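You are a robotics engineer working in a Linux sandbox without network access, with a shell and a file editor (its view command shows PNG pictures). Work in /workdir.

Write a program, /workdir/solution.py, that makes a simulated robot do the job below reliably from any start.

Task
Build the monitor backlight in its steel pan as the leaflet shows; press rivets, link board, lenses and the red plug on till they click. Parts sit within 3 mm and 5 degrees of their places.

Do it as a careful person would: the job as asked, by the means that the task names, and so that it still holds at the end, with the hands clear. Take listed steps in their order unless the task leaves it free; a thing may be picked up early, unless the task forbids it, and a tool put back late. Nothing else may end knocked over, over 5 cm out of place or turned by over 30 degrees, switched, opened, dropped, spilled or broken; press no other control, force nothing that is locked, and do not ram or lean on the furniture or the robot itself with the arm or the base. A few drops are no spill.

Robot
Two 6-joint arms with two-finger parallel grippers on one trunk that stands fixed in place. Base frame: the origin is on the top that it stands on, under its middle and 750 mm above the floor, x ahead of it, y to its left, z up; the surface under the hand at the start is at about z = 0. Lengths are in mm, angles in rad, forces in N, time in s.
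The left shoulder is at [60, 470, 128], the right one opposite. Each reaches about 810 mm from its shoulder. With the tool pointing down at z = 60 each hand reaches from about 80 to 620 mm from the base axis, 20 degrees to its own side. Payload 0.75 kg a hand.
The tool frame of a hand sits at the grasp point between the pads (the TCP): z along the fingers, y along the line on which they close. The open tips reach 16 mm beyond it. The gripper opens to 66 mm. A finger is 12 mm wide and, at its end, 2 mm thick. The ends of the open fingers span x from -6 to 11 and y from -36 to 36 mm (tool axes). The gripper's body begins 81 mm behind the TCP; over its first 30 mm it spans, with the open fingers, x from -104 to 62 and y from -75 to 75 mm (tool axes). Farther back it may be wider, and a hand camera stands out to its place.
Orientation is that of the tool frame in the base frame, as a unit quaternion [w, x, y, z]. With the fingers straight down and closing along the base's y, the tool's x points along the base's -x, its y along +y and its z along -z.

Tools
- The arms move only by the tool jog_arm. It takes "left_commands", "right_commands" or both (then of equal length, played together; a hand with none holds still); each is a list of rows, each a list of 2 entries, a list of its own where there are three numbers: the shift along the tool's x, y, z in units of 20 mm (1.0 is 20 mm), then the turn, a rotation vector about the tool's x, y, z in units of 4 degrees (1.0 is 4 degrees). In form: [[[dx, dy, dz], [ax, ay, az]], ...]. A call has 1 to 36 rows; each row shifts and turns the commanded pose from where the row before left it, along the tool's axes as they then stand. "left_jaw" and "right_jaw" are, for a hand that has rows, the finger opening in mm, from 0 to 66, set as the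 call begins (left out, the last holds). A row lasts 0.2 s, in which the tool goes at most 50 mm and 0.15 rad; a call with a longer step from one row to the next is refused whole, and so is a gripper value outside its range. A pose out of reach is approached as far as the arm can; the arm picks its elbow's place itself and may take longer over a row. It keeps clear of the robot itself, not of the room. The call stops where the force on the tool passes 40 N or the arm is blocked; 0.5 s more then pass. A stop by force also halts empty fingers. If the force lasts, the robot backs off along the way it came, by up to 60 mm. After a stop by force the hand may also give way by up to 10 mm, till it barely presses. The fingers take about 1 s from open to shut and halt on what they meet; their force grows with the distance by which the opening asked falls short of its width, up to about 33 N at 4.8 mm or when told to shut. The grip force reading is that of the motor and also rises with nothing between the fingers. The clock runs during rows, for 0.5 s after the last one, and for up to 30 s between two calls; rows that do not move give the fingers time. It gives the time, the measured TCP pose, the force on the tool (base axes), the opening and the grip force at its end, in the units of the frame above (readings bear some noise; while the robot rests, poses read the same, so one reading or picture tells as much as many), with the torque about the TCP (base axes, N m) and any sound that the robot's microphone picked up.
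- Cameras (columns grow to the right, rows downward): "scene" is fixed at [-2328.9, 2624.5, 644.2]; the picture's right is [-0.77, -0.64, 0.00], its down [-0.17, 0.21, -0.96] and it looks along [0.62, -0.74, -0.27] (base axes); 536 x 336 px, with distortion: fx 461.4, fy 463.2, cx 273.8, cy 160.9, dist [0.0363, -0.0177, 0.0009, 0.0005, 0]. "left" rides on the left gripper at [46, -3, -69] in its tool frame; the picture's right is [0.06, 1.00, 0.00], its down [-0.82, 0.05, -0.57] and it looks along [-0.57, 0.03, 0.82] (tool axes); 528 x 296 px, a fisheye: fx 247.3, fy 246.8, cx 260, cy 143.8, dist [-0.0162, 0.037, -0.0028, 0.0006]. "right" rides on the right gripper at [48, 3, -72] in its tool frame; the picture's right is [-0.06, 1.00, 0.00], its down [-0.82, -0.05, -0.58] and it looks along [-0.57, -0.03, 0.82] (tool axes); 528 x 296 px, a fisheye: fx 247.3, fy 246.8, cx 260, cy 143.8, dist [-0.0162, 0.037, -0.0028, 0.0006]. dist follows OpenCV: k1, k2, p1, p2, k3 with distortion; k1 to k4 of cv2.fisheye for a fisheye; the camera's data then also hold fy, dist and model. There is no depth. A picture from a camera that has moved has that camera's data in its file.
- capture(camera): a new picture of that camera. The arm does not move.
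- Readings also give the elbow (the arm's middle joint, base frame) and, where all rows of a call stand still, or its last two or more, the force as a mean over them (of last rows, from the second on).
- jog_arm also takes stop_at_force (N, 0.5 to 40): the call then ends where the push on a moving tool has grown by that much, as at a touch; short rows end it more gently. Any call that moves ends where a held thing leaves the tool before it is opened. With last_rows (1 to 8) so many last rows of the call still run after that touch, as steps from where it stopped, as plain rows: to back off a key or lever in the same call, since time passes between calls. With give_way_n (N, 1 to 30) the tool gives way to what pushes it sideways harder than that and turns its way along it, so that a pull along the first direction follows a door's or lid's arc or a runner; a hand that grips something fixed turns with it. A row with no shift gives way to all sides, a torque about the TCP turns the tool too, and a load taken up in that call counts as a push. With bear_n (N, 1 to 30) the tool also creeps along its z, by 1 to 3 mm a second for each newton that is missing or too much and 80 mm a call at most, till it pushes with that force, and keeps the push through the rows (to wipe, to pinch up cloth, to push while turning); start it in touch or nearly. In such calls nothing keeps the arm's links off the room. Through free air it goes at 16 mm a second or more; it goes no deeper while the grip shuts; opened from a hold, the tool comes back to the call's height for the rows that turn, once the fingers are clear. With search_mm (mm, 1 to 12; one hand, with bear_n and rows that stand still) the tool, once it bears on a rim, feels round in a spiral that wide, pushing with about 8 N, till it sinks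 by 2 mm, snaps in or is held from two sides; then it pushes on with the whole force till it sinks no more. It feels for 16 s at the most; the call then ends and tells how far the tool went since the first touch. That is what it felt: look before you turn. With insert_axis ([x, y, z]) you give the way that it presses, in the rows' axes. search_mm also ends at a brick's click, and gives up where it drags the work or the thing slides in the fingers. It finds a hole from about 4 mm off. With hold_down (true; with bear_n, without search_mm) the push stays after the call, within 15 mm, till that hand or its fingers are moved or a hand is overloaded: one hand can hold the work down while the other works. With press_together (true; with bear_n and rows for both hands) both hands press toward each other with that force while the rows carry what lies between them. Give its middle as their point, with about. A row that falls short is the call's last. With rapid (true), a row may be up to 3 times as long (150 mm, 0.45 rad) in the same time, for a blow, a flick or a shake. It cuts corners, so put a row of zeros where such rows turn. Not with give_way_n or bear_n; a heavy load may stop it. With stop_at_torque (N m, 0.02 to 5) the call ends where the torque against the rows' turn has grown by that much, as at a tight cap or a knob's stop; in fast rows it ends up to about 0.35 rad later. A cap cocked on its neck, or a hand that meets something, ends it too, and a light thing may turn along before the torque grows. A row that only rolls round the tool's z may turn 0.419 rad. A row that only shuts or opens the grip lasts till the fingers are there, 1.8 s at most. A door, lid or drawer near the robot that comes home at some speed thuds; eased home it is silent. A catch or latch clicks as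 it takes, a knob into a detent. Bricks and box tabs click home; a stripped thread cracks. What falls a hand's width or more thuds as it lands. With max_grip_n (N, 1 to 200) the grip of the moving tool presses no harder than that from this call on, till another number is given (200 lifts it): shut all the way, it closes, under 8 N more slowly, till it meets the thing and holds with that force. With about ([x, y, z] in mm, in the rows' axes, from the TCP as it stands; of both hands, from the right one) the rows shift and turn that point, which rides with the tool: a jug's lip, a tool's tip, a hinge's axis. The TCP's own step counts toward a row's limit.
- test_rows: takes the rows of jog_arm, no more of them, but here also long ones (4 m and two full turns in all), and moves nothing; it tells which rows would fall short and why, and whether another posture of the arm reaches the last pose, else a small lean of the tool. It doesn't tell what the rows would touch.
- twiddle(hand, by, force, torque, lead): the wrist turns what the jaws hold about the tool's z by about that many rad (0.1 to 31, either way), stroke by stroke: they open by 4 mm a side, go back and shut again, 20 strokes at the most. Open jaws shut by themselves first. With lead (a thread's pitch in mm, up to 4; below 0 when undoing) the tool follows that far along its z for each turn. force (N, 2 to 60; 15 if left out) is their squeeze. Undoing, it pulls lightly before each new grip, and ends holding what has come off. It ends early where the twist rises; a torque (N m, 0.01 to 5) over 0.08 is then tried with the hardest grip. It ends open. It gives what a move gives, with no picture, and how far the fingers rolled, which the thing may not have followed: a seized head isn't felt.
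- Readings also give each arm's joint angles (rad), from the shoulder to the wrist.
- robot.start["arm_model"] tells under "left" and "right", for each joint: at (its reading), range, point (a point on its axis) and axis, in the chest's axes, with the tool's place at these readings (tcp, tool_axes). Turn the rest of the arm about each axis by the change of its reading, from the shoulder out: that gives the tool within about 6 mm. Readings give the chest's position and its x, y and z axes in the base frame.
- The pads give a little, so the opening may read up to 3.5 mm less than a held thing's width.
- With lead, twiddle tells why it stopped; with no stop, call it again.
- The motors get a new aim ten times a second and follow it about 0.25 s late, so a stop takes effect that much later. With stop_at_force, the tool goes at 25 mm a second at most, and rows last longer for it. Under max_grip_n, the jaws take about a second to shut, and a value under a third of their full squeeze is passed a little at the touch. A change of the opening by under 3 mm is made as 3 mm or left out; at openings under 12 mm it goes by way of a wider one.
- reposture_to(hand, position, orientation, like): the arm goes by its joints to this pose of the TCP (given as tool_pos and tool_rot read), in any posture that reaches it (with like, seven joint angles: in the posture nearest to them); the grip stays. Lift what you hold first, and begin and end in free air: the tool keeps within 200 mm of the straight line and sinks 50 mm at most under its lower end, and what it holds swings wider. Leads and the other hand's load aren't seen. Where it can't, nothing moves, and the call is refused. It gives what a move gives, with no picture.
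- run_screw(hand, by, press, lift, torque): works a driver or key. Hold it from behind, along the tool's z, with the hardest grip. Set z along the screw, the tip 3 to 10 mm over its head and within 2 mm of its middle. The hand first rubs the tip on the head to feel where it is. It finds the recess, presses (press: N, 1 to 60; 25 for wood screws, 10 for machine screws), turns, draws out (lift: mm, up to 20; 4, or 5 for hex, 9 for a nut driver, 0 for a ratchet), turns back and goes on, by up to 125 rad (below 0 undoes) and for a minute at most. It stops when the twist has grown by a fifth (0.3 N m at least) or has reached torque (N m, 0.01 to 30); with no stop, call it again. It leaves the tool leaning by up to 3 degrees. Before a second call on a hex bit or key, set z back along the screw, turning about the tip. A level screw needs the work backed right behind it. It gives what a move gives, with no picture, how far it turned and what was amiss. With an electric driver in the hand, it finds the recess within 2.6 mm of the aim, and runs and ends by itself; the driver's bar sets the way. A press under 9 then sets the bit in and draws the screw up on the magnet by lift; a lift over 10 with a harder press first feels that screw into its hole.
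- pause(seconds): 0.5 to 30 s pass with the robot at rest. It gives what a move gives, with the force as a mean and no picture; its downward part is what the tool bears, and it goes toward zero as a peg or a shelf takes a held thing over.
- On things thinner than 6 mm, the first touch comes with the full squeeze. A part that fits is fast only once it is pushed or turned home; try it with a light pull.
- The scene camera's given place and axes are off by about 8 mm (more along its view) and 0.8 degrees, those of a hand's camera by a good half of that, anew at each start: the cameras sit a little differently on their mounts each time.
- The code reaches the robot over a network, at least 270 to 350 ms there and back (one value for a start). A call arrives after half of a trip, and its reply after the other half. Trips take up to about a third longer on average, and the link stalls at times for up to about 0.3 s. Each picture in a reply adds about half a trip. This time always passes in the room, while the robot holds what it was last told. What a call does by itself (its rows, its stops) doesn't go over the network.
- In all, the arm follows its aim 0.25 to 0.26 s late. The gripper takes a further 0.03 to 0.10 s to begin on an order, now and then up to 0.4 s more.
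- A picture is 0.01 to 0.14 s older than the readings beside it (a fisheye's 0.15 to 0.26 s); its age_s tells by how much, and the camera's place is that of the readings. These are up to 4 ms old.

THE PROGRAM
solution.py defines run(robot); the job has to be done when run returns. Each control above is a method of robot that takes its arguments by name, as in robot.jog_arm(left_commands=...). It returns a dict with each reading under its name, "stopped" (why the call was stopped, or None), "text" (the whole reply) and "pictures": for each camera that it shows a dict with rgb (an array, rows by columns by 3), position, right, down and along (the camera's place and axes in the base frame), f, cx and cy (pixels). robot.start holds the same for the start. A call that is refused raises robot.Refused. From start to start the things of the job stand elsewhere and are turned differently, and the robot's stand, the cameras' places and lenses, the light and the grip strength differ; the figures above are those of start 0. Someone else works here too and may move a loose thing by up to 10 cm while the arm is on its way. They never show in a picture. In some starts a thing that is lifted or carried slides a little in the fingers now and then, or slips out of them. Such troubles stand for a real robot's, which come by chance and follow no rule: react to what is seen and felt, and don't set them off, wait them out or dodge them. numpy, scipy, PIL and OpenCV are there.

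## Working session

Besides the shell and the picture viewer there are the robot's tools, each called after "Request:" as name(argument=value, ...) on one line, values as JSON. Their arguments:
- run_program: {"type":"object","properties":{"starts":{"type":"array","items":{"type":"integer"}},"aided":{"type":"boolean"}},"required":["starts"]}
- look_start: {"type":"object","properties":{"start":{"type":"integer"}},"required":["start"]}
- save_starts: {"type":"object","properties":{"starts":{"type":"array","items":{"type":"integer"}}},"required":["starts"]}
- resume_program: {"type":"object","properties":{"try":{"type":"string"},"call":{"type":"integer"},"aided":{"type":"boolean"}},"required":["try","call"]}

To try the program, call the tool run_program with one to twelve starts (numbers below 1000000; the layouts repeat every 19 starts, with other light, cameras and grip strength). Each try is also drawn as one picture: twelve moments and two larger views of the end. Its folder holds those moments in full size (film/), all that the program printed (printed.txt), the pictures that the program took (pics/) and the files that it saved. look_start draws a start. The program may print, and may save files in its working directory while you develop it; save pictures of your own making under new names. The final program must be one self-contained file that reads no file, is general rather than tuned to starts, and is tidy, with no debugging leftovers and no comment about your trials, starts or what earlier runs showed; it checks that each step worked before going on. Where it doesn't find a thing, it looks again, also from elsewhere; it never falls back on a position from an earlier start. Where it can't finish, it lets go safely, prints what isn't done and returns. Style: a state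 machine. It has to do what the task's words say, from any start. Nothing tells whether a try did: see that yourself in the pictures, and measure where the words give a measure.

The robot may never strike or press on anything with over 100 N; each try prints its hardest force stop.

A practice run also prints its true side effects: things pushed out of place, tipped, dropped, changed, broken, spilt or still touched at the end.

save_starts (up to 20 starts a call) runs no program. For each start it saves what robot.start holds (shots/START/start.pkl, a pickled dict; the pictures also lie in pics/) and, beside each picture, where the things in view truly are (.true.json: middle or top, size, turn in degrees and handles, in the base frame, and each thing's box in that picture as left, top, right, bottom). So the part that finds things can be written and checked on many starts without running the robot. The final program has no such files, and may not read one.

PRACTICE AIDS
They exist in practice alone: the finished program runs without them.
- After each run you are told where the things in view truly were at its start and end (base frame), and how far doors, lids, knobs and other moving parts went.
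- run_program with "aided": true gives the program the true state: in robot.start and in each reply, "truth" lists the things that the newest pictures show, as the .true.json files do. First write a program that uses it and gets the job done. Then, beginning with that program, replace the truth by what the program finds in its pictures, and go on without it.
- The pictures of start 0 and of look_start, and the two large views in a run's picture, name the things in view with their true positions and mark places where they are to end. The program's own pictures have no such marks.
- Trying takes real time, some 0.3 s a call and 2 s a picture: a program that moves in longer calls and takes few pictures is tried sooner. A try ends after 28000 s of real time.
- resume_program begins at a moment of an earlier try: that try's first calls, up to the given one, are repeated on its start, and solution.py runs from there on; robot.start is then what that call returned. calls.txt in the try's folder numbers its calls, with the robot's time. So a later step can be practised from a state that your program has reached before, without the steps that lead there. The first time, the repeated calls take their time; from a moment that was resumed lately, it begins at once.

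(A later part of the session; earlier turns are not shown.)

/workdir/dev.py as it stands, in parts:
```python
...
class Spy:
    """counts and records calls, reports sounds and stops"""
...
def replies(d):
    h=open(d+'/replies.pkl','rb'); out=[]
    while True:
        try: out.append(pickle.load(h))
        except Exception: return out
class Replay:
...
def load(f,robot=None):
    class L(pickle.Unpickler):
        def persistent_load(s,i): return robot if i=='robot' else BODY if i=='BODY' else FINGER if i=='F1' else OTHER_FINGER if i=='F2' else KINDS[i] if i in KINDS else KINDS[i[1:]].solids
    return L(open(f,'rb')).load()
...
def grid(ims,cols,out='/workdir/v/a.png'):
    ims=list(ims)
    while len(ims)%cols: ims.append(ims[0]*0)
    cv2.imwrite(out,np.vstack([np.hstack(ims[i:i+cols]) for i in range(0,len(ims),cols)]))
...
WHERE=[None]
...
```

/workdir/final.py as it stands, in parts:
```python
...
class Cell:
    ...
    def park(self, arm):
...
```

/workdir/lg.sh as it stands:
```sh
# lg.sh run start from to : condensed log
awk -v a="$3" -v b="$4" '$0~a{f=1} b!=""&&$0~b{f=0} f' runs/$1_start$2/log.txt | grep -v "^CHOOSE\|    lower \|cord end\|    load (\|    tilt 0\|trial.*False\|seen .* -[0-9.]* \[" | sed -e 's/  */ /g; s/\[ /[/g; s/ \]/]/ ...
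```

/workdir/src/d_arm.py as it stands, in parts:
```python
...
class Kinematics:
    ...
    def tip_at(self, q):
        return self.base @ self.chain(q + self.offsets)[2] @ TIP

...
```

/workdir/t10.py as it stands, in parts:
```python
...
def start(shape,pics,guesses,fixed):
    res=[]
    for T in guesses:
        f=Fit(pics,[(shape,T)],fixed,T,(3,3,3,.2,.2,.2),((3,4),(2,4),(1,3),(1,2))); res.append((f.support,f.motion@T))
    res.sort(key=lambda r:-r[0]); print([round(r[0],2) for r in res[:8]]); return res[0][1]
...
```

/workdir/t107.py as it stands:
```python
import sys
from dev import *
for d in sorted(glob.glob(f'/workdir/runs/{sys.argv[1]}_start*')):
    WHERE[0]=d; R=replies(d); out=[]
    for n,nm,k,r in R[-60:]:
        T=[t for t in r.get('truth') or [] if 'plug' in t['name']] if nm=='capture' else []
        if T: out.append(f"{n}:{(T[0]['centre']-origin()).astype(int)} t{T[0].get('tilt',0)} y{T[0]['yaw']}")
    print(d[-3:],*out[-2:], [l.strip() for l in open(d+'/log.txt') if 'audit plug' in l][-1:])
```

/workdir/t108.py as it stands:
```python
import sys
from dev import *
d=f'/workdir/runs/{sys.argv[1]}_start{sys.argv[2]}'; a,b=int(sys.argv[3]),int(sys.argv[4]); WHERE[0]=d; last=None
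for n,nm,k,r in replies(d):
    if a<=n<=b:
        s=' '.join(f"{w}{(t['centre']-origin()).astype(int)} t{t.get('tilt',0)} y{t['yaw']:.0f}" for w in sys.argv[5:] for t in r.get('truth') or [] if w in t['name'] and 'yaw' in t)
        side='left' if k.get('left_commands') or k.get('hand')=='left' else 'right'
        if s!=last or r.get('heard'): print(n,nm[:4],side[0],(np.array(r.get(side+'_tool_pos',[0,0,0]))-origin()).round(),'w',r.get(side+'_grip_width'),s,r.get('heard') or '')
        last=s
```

```bash
cd /workdir; python3 t108.py 034 149 523 625 plug link; W=330 bash lg.sh 034 149 "AUDIT plug n=581" "" | cut -c1-330
```

```text
523 capt r [-328.  -45.    0.] w None plug[ 0 93 49] t1 y-90 link[ 0 92 27] t0 y90 
524 jog_ r [ 6. 75. 67.] w 16.8 plug[ 5 91 49] t0 y-90 link[ 0 92 27] t0 y90 
525 repo r [ 6. 75. 67.] w 16.8 plug[ 5 90 50] t0 y-90 link[ 0 92 27] t0 y90 
526 jog_ r [ 6. 75. 68.] w 16.8 plug[ 4 90 50] t0 y-90 link[ 0 92 27] t0 y90 
527 jog_ r [ 2. 78. 66.] w 16.8 plug[ 1 93 49] t0 y-90 link[ 0 92 27] t0 y90 
528 jog_ r [ 6. 75. 69.] w 16.8 plug[ 4 91 51] t1 y-91 link[ 0 92 27] t0 y90 
529 repo r [ 6. 75. 69.] w 16.8 plug[ 4 91 52] t1 y-91 link[ 0 92 27] t0 y90 
530 jog_ r [ 5. 75. 71.] w 16.8 plug[ 3 91 53] t1 y-90 link[ 0 92 27] t0 y90 
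531 jog_ r [ 1. 77. 66.] w 16.8 plug[-1 93 48] t1 y-90 link[ 0 92 27] t0 y90 
532 jog_ r [ 0. 77. 62.] w 16.8 plug[-2 92 44] t0 y-90 link[ 0 92 27] t0 y90 
533 jog_ r [ 1. 77. 61.] w 16.8 plug[-1 92 44] t1 y-90 link[ 0 92 27] t0 y90 
534 jog_ r [ 1. 75. 57.] w 16.9 plug[ 0 91 41] t9 y-90 link[ 0 92 27] t0 y90 
536 jog_ r [ 1. 74. 57.] w 16.8 plug[ 0 91 41] t10 y-90 link[ 0 92 27] t0 y90 
537 jog_ r [ 1. 74. 56.] w 16.9 plug[-1 91 40] t12 y-90 link[ 0 92 27] t0 y90 
538 jog_ r [ 1. 73. 56.] w 16.8 plug[-1 90 40] t12 y-90 link[-1 92 27] t0 y90 
539 capt r [-328.  -45.    0.] w None plug[-1 90 40] t11 y-90 link[-1 92 27] t0 y90 
540 jog_ r [ 1. 74. 67.] w 16.8 plug[-1 90 51] t10 y-91 link[-1 92 37] t3 y90 
541 jog_ r [ 4. 74. 70.] w 16.8 plug[ 3 91 54] t11 y-91 link[-1 92 34] t2 y90 
542 repo r [ 5. 74. 70.] w 16.8 plug[ 3 91 55] t11 y-91 link[-1 92 34] t2 y90 
543 jog_ r [ 4. 74. 75.] w 16.8 plug[ 3 91 60] t11 y-91 link[-1 92 34] t2 y90 
544 jog_ r [ 1. 77. 71.] w 16.8 plug[-1 94 56] t12 y-91 link[-1 92 34] t2 y90 
546 jog_ r [ 5. 76. 73.] w 16.8 plug[ 4 92 57] t8 y-92 link[-1 92 34] t2 y90 
548 jog_ r [ 3. 79. 68.] w 16.8 plug[ 2 95 53] t8 y-92 link[-1 92 34] t2 y90 
549 jog_ r [ 3. 77. 69.] w 16.8 plug[ 2 93 53] t8 y-92 link[-1 92 34] t2 y90 
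550 repo r [ 4. 76. 69.] w 16.8 plug[ 4 92 53] t8 y-92 link[-1 92 34] t2 y90 
551 jog_ r [ 6. 76. 69.] w 16.8 plug[ 5 92 53] t8 y-92 link[-1 92 34] t2 y90 
552 jog_ r [ 5. 78. 68.] w 16.8 plug[ 5 94 52] t8 y-92 link[-1 92 34] t2 y90 
553 jog_ r [ 4. 76. 68.] w 16.8 plug[ 3 92 52] t8 y-92 link[-1 92 34] t2 y90 
554 repo r [ 4. 76. 69.] w 16.8 plug[ 3 92 53] t8 y-92 link[-1 92 34] t2 y90 
555 jog_ r [ 6. 77. 68.] w 16.8 plug[ 5 93 52] t8 y-92 link[-1 93 34] t2 y90 
556 jog_ r [ 6. 78. 68.] w 16.8 plug[ 5 94 52] t6 y-92 link[-1 93 34] t2 y90 
558 jog_ r [ 4. 75. 73.] w 16.8 plug[ 3 90 57] t5 y-92 link[-1 93 34] t2 y90 
559 repo r [ 4. 75. 74.] w 16.8 plug[ 3 90 58] t5 y-92 link[-1 93 34] t2 y90 
560 jog_ r [-1. 78. 68.] w 16.8 plug[-2 93 52] t5 y-91 link[-1 93 34] t2 y90 
561 jog_ r [ 2. 76. 73.] w 16.8 plug[ 2 92 57] t4 y-92 link[-1 93 34] t2 y90 
562 repo r [ 4. 76. 74.] w 16.8 plug[ 3 92 58] t4 y-92 link[-1 93 34] t2 y90 
563 jog_ r [ 4. 76. 74.] w 16.8 plug[ 3 91 57] t4 y-92 link[-1 93 34] t2 y90 
564 jog_ r [-2. 80. 70.] w 16.8 plug[-3 95 54] t4 y-91 link[-1 93 34] t2 y90 
565 jog_ r [ 4. 76. 74.] w 16.8 plug[ 3 92 58] t4 y-92 link[-1 93 34] t2 y90 
566 repo r [ 5. 76. 75.] w 16.8 plug[ 4 91 59] t4 y-92 link[-1 93 34] t2 y90 
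567 jog_ r [ 5. 75. 75.] w 16.8 plug[ 4 91 58] t4 y-92 link[-1 93 34] t2 y90 
568 jog_ r [-2. 79. 70.] w 16.8 plug[-3 94 53] t4 y-91 link[-1 93 34] t2 y90 
569 jog_ r [-1. 81. 68.] w 16.8 plug[-2 97 52] t4 y-91 link[-1 93 34] t2 y90 
571 jog_ r [ 4. 75. 72.] w 16.8 plug[ 3 90 55] t3 y-92 link[-1 93 34] t2 y90 
572 repo r [ 5. 75. 72.] w 16.8 plug[ 4 90 56] t3 y-92 link[-1 93 34] t2 y90 
573 jog_ r [ 4. 74. 72.] w 16.8 plug[ 3 89 56] t2 y-92 link[-1 93 34] t2 y90 
574 jog_ r [-0. 78. 70.] w 16.8 plug[-1 93 54] t3 y-91 link[-1 93 34] t2 y90 
575 jog_ r [ 1. 78. 67.] w 16.8 plug[ 0 93 51] t2 y-91 link[ 0 94 34] t2 y90 
577 jog_ r [ 0. 78. 65.] w 16.8 plug[-1 93 49] t1 y-91 link[ 0 94 34] t2 y90 
578 jog_ r [ 0. 78. 61.] w 16.8 plug[-1 92 45] t2 y-91 link[-1 93 34] t2 y90 snap
579 jog_ r [ 0. 78. 61.] w 16.8 plug[-1 93 46] t2 y-91 link[-1 93 34] t2 y90 
580 jog_ r [-4. 79. 62.] w 30.6 plug[ 1 93 46] t1 y-89 link[ 1 93 34] t2 y89 
581 jog_ r [-5. 54. 90.] w 30.8 plug[ 0 92 46] t4 y-91 link[ 0 93 34] t2 y89 
609 jog_ l [36. 39. 52.] w 15.6 plug[-1 95 46] t4 y-91 link[-1 96 34] t2 y90 pop

AUDIT plug n=581 | confirm 0.94 72 1.84 [0.04 -0.3 0.92] | audit rivet 2.41 | confirm 1.0 31 1.65 [0.24 0.22 -0.14] | audit rivet 2.25 | confirm 0.37 65 -0.24 [-0.53 -0.34 0.11] | audit lens -0.02
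INSPECT lens n=587 | seen lens [34.49 46.67 28.96] 0.61 [-0.37 0.19 0.91] | belief [34.5 46.7 29.] tilt 25 truth [0.5 -0.7 0.] 2
GRASP lens n=593 | plan left True 0.33 [-15, 10] 29.8 [33.51 47.25 18.21] | confirm 0.67 51 0.43 [0.07 0.1 0.09] | at [0.43 -0.55 0.57] | grip 15.6 16.8
ALIGN lens n=608 | [call 609] {'heard': 'pop'} | held 0.55 [0.1 -0.18 -0.2 -0.16 0.81 -0.11] | pan 0.29 500 [-0.36 -0.12] [-0.95 1.2] | belief [33. 48.4 32.6] tilt 1 truth [0. -0.4 0.4] 25
ALIGN lens n=613 | held 0.66 [0.2 -0.08 -0.07 -0.13 0.32 0.04] | pan 0.28 500 [-0.12 -0.25] [-1.1 0.96] | belief [33.5 47.1 34.6] tilt 0 truth [0.5 -0.1 0.4] 25
ALIGN lens n=618 | held 0.64 [0.09 0.13 -0.09 -0.24 0.2 0.04] | pan 0.27 500 [-0.14 -0.02] [-1.25 0.95] | belief [32.9 46.8 32.] tilt 0 truth [0.1 0.2 -0.] 24
ALIGN lens n=623 | held 0.56 [-0.12 0.03 -0.02 -0.23 0.4 -0.16] | pan 0.28 500 [-0.24 -0.07] [-1.45 0.86] | belief [32.4 48.1 34.] tilt 1 truth [0.6 -0.1 0.] 24
ALIGN lens n=628 | belief [32.4 48.1 34.] tilt 1 truth [0.6 -0.1 0.] 24
LAY lens n=628 | laid [0.66 0.06 3.11]
INSPECT lens n=639 | seen lens [33.87 46.98 31.] 1.04 [-0.62 0.23 0.75] | belief [33.9 47. 31.] tilt 42 truth [1.1 -1. 0.] 16
GRASP lens n=645 | plan left True 0.72 [22, -20] 29.8 [32.64 46.79 18.51] | confirm 0.75 64 0.63 [-0.28 -0.31 0.06] | at [-0.2 0.41 0.03] | grip 16.1 16.8
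ALIGN lens n=661 | held 0.51 [-0.15 -0.04 0.34 -0.29 -2.36 0.51] | pan 0.36 500 [-0.02 -0.22] [-1.06 0.34] | belief [36.7 45.2 36.] tilt 3 truth [-0.7 0.8 -1.] 53
FIT lens n=667 | tap [0. 0.] [3.06 0.43 10.99] [4.2 -1.85 7.1] | tap [0. 0.] [-2.22 -0.23 6.53] [-1.45 -0.92 6.01] | tap [0.2 0.] [-1.41 -0.4 5.78] [-0.95 -1.03 5.77] | tap [0.4 0.2] [-0.35 0.67 6.98] [0.8 0.12 4.75] | tap [0.6 -0.4] [-0.12 0.39 5.68] [0.51 -0.2 4.48] | tap [1. -1.6] [0.54 -2. 7.74] [0.9 -1.36 4.74]
PUSH lens n=732 | push 16 [0.87 -0.76 -1.31] | push 23 [0.87 -0.75 -1.51]
CHECK lens n=737 | confirm 0.4 42 0.43 [-0.58 0.01 -0.52] | belief [32. 46.6 23.1] tilt 0 truth [2. -0.6 1.9] 0
PRESS lens n=738 | poke [0.83 -0.3 1.46] | [call 747] {'heard': 'snap'} | poke 23 [0.7 0.11 0.18] True
CHECK lens n=750 | belief [32.6 46.6 23.6] tilt 0 truth [1.4 -0.6 -0.6] 0
AUDIT lens n=750 | confirm 0.88 51 2.16 [-0.3 -0.94 -0.78] | audit rivet 2.69 | confirm 0.97 30 1.84 [-0.22 -0.16 -0.91] | audit rivet 2.42 | confirm 0.68 37 0.59 [0.4 -0.53 0.22] | audit lens 0.99 | confirm 0.68 31 0.79 [1.72 0.14 0.27] | audit lens 1.2 | confirm 0.64 72 0.86 [0.12 -0.33 -0.33] | audit lens 1.24 | confirm 0.68 
FINISH lens n=760 |The backlight is built.
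```

```bash
cd /workdir; for r in 031 032 033; do python3 t107.py $r | awk '{printf "%s %s | ", $1, $(NF-4)}'; echo; done; cat > t109.py <<'E'
from dev import *
import contextlib
for s,n in ((164,554),(151,562),(154,642)):
    d=f'/workdir/runs/034_start{s}'; WHERE[0]=d
    job,st=load(f'{d}/ck{n}_AUDIT.pkl',Spy(Replay(d,n),n)); arm=job.arm
    class Stop(Exception): pass
    def follow(path,**k):
        print(s,arm.side,len(path))
        for q in path[::2]: print('  ',np.round(q,2),arm.tip_at(q)[:3,3].round())
        raise Stop
    arm.follow=follow
    try: job.cell.park(arm)
    except Stop: pass
E
python3 t109.py; sed -n 1,60p src/d_arm.py
```

```text
100 t0 | 101 t0 | 102 t1 | 103 t3 | 104 31 | 106 t3 | 107 t1 | t95 t3 | t96 t2 | t97 t1 | t98 t0 | t99 t1 | 
108 t0 | 109 t0 | 110 t1 | 111 t2 | 112 t0 | 113 t6 | 114 99 | 119 t0 | 122 t1 | 123 t1 | 124 t3 | 
131 t1 | 133 t1 | 135 t1 | 136 t10 | 144 t0 | 145 t3 | 
164 left 14
   [ 1.09  0.94  0.62 -0.38  2.22 -0.57] [ -3.  58. 102.]
   [ 1.    0.75  0.92 -0.31  2.02 -0.44] [ 14.  90. 104.]
   [ 0.92  0.55  1.15 -0.25  1.89 -0.35] [ 20. 127. 125.]
   [ 0.84  0.36  1.38 -0.2   1.76 -0.26] [ 17. 167. 140.]
   [ 0.76  0.17  1.61 -0.14  1.62 -0.17] [  3. 208. 148.]
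   [ 0.68 -0.03  1.84 -0.09  1.49 -0.08] [-18. 246. 147.]
   [ 0.6  -0.22  2.07 -0.03  1.36  0.01] [-46. 280. 138.]
151 left 14
   [ 1.06  0.97  0.56 -0.38  2.28 -0.62] [ -0.  60. 102.]
   [ 0.98  0.78  0.88 -0.3   2.07 -0.49] [ 16.  90. 105.]
   [ 0.91  0.58  1.12 -0.24  1.92 -0.39] [ 22. 127. 123.]
   [ 0.83  0.38  1.36 -0.18  1.79 -0.3 ] [ 17. 166. 138.]
   [ 0.75  0.18  1.59 -0.12  1.65 -0.21] [  1. 206. 146.]
   [ 0.67 -0.02  1.83 -0.06  1.51 -0.11] [-22. 243. 145.]
   [ 0.59 -0.21  2.07  0.    1.38 -0.02] [-51. 277. 136.]
154 left 14
   [ 1.1   0.96  0.57 -0.42  2.24 -0.6 ] [ -0.  58. 102.]
   [ 1.01  0.76  0.88 -0.34  2.03 -0.48] [ 19.  90. 106.]
   [ 0.93  0.57  1.12 -0.29  1.89 -0.38] [ 26. 127. 128.]
   [ 0.85  0.37  1.35 -0.23  1.76 -0.29] [ 23. 168. 143.]
   [ 0.76  0.17  1.59 -0.17  1.62 -0.2 ] [ 10. 210. 151.]
   [ 0.68 -0.03  1.83 -0.12  1.48 -0.11] [-12. 249. 150.]
   [ 0.6  -0.22  2.06 -0.06  1.35 -0.02] [-40. 283. 140.]
from c_shapes import *
# ---------------------------------------------------------------- one arm: geometry and its errors

UPPER_ARM, FOREARM, WRIST = np.array([59.55, 0, 300.0]), 300.0, 199.7
TOOL = rot(EY * np.pi / 2)
TIP = pose((3.4, 0, 15.5))              # between the fingers' ends, seen from the TCP
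FOCUS = pose((0, 0, 100))               # ahead of a camera, where its errors are measured
READING_COVER = np.diag(np.array([0.15, 0.15, 0.15, 0.0012, 0.0012, 0.0012]) ** 2)
JOINT_LOW = np.array([-3.0, -1.7, 0.42, -2.9, 0.2, -3.0])
JOINT_HIGH = np.array([3.0, 1.18, 3.0, 2.9, 2.15, 3.0])


class Kinematics:
    """Joint angles to fingertips in the kit's frame, with the errors that pictures have revealed."""

    def __init__(self, side):
        self.side, self.sign = side, -1.0 if side == "left" else 1.0
        self.shoulder = np.array([60, -470 * self.sign, 128])
        self.offsets, self.base = np.zeros(6), np.eye(4)
        along = unit([-0.579, -0.0345 * self.sign, 0.8147])
        across = unit(np.cross(along, np.cross([-0.0602 * self.sign, 0.998, 0], along)))
        self.camera = self.mount = pose((48, 0, -88), np.c_[across, np.cross(along, across), along])
        self.mount_weight = np.diag(1 / np.array([6, 6, 6, 0.01, 0.01, 0.01]) ** 2)
        self.sightings, self.cover = [], np.eye(18)

    def chain(self, q):
        """The joints' axes, a point on each, and the TCP, all in the base frame."""
        s = self.sign
        first = about(2, s * q[0])
        second = first @ about(1, q[1])
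        third = second @ about(1, q[2] - np.pi / 2)
        fourth = third @ about(0, s * q[3])
        fifth = fourth @ about(1, q[4])
        elbow = self.shoulder + second @ UPPER_ARM
        wrist = elbow + third[:, 0] * FOREARM
        axes = np.array([s * EZ, first[:, 1], first[:, 1], s * third[:, 0], fourth[:, 1], s * fifth[:, 0]])
        points = np.array([self.shoulder, self.shoulder, elbow, wrist, wrist, wrist])
        return axes, points, pose(wrist + fifth[:, 0] * WRIST, fifth @ about(0, s * q[5]) @ TOOL)

    def solve(self, tcp):
        """The joint angles for TCP poses in the base frame; the arm is stretched where one is too far."""
        to = tcp[..., :3, 3] - tcp[..., :3, 2] * WRIST - self.shoulder
        upper, skew, span = norm(UPPER_ARM), np.arctan2(UPPER_ARM[0], UPPER_ARM[2]), np.linalg.norm(to, axis=-1)
        lift = np.arccos(np.clip((upper ** 2 + span ** 2 - FOREARM ** 2) / (2 * upper * span), -1, 1))
        fold = np.arccos(np.clip((upper ** 2 + FOREARM ** 2 - span ** 2) / (2 * upper * FOREARM), -1, 1))
        turn = np.arctan2(to[..., 1], to[..., 0])
        shoulder = np.arctan2(np.hypot(to[..., 0], to[..., 1]), to[..., 2]) - lift - skew
        elbow = np.pi - fold + skew
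        rest = about(1, np.pi / 2 - shoulder - elbow) @ about(2, -turn) @ tcp[..., :3, :3] @ TOOL.T
        return np.stack([self.sign * turn, shoulder, elbow,
                         self.sign * np.arctan2(rest[..., 1, 0], -rest[..., 2, 0]),
                         np.arccos(np.clip(rest[..., 0, 0], -1, 1)),
                         self.sign * np.arctan2(rest[..., 0, 1], rest[..., 0, 2])], -1)

    def tip_at(self, q):
        return self.base @ self.chain(q + self.offsets)[2] @ TIP

    def joints_for(self, tip):
        return self.solve(inv(self.base) @ tip @ inv(TIP)) - self.offsets
awk: cmd. line:1: (FILENAME=- FNR=12) fatal: attempt to access field -2
```

```bash
cd /workdir; cat > t110.py <<'E'
import sys
from dev import *
for run,s in (('031',103),('031',106),('031',95),('031',96),('032',111),('032',113),('032',124),('033',145),('033',136),('032',109),('032',112)):
    d=f'/workdir/runs/{run}_start{s}'; WHERE[0]=d; R=replies(d)
    n0=[n for n,nm,k,r in R if 'snap' in str(r.get('heard'))][-1]; out=[]; last=None
    for n,nm,k,r in R:
        T=[t for t in r.get('truth') or [] if 'plug' in t['name']]
        if n>=n0-2 and T:
            e=f"z{T[0]['centre'][2]:.0f}t{T[0].get('tilt',0)}y{T[0]['yaw']:.0f}"
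            if e!=last: out.append(f'{n-n0}:{e}')
            last=e
    print(s,*out)
import pickle
st=pickle.load(open('/workdir/shots/0/start.pkl','rb')); m=st['arm_model']['left']
print([j['range'] for j in (m['joints'] if isinstance(m,dict) and 'joints' in m else m)])
E
python3 t110.py
```

```text
103 -2:z41t5y-89 0:z38t6y-89 1:z39t6y-89 2:z38t4y-89 3:z38t3y-89
106 -2:z45t1y-90 -1:z42t1y-90 0:z39t3y-90 1:z38t5y-90 2:z38t3y-90
95 -2:z43t2y-90 0:z39t1y-90 2:z39t4y-90 3:z39t3y-90
96 -2:z44t5y-90 0:z38t5y-90 2:z38t2y-90
111 -2:z43t4y-90 0:z38t7y-90 2:z39t5y-90 3:z39t2y-91
113 -2:z42t1y90 -1:z39t7y90 0:z38t10y90 1:z38t11y90 2:z39t6y90
124 -2:z42t7y-90 -1:z39t7y-90 0:z38t7y-90 2:z38t3y-90 3:z38t3y-89
145 -2:z44t5y-91 -1:z43t5y-91 0:z38t5y-90 2:z38t3y-90
136 -2:z42t3y-90 -1:z41t3y-90 0:z38t3y-90 2:z38t1y-90 4:z40t10y-92
109 5:z38t0y-89
112 -2:z42t6y-90 -1:z43t2y-90 0:z38t1y-90 1:z38t0y-90Traceback (most recent call last):
  File "/workdir/t110.py", line 15, in <module>
    print([j['range'] for j in (m['joints'] if isinstance(m,dict) and 'joints' in m else m)])
           ~^^^^^^^^^
TypeError: string indices must be integers, not 'str'
```

```bash
cd /workdir; python3 - <<'E'
import pickle
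st=pickle.load(open('/workdir/shots/0/start.pkl','rb')); m=st['arm_model']['left']
print([(k,v['range']) for k,v in m.items() if isinstance(v,dict) and 'range' in v] or m)
E
python3 t108.py 034 152 544 628 plug | cut -c1-70; cat > t111.py <<'E'
import sys
from dev import *
d='/workdir/runs/034_start152'; WHERE[0]=d; ims=[]
R=replies(d)
for a,b in ((544,564),(574,591),(650,658)):
    for n,nm,k,r in R:
        if a<n<=b and nm=='capture':
            im=cv2.imdecode(list(r['pictures'].values())[0]['rgb'],1)[...,::-1].copy(); cv2.putText(im,str(n),(5,20),0,.6,(0,255,0)); ims.append(im)
grid(ims,3)
E
python3 t111.py
```

```text
{'at': [0.92904, 0.40422, 0.0, 1.06151, 0.00035, 1.70013, 0.92101], 'range': [[-3.05433, 3.05433], [-1.81514, 1.22173], [0.0, 0.0], [0.03491, 3.10669], [-3.05433, 3.05433], [-1.8326, 2.19911], [-3.05433, 3.05433]], 'point': [[60.0, 470.0, -48.0], [60.0, 470.0, 0.0], [60.0, 470.0, 0.0], [163.4, 331.6, 252.4], [282.5, 172.3, 273.4], [342.0, 92.7, 283.9], [340.5, 94.7, 179.2]], 'axis': [[0.0, 0.0, -1.0], [0.801, 0.5987, 0.0], [0.0, 0.0, 0.0], [0.801, 0.5987, 0.0], [-0.5954, 0.7966, -0.1049], [0.801, 0.5986, -0.0004], [0.0148, -0.0191, 0.9997]], 'slides': [False, False, False, False, False, False, False], 'tcp': [339.1, 96.5, 84.2], 'tool_axes': [[-0.9999, 0.0071, 0.0141], [0.0074, 0.9998, 0.019], [-0.014, 0.0191, -0.9997]]}
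544 capt r [-378.    5.    0.] w None plug[ 75 147  13] t90 y82 
552 jog_ r [ 67. 111.  45.] w 31.0 plug[ 75 147  13] t90 y42 
553 repo r [ 67. 111.  43.] w 31.0 plug[ 75 147  13] t90 y57 
554 jog_ r [ 66. 116.  37.] w 31.0 plug[ 76 148  14] t80 y64 
555 jog_ r [ 66. 111.  34.] w 31.0 plug[ 75 147  13] t90 y-100 
556 repo r [ 67. 111.  34.] w 31.0 plug[ 75 147  13] t90 y32 
557 jog_ r [ 66. 117.  39.] w 31.0 plug[ 76 147  14] t81 y67 
558 jog_ r [ 66. 110.  32.] w 31.0 plug[ 76 147  13] t89 y65 
559 repo r [ 67. 110.  33.] w 31.0 plug[ 76 146  13] t90 y34 
560 jog_ r [ 66. 117.  38.] w 31.0 plug[ 77 148  14] t74 y58 
561 jog_ r [ 71. 126.  25.] w 31.0 plug[ 80 150  15] t54 y45 
562 jog_ r [ 71. 126.  24.] w 0.0 plug[ 79 155  15] t71 y39 
563 jog_ r [ 70. 126.  24.] w 31.0 plug[ 83 150  16] t81 y13 
564 jog_ r [ 58. 107.  45.] w 31.0 plug[ 81 150  13] t89 y77 
565 jog_ r [-110. -325.  146.] w 31.0 plug[ 81 150  13] t90 y78 
580 jog_ r [ 74. 108.  52.] w 31.0 plug[ 81 150  13] t88 y75 
581 capt r [-378.    5.    0.] w None plug[ 80 150  13] t90 y74 
582 jog_ r [ 78. 110.  48.] w 31.0 plug[ 80 150  13] t90 y46 
583 repo r [ 78. 110.  48.] w 31.0 plug[ 80 150  13] t90 y42 
584 jog_ r [ 79. 117.  43.] w 31.0 plug[ 81 150  13] t84 y74 
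585 jog_ r [ 76. 110.  38.] w 31.0 plug[ 81 150  13] t87 y74 
586 repo r [ 76. 110.  38.] w 31.0 plug[ 81 150  13] t90 y50 
587 jog_ r [ 78. 117.  43.] w 31.0 plug[ 81 150  14] t83 y48 
588 jog_ r [ 80. 130.  31.] w 31.0 plug[ 85 152  17] t64 y32 
589 jog_ r [ 81. 130.  30.] w 0.0 plug[ 80 160  14] t63 y43 
590 jog_ r [ 79. 131.  30.] w 31.0 plug[ 86 155  18] t62 y23 
591 jog_ r [ 72. 102.  50.] w 31.0 plug[ 79 153  14] t82 y76 
592 jog_ r [-108. -326.  146.] w 31.0 plug[ 79 152  13] t85 y76 
611 jog_ r [ 77. 120.  44.] w 31.0 plug[ 79 153  14] t77 y76 
612 jog_ r [ 75. 114.  39.] w 31.0 plug[ 79 152  13] t87 y76 
613 repo r [ 76. 114.  39.] w 31.0 plug[ 79 152  13] t90 y62 
614 jog_ r [ 76. 121.  44.] w 31.0 plug[ 79 153  14] t82 y76 
615 jog_ r [ 80. 133.  31.] w 31.0 plug[ 84 153  17] t71 y22 
616 jog_ r [ 79. 134.  31.] w 0.0 plug[ 79 160  14] t66 y62 
617 jog_ r [ 78. 135.  31.] w 31.0 plug[ 85 157  18] t63 y37 
618 jog_ r [ 72. 106.  50.] w 31.0 plug[ 79 154  14] t80 y87 
619 jog_ r [-109. -326.  146.] w 31.0 plug[ 79 154  14] t81 y87 
```

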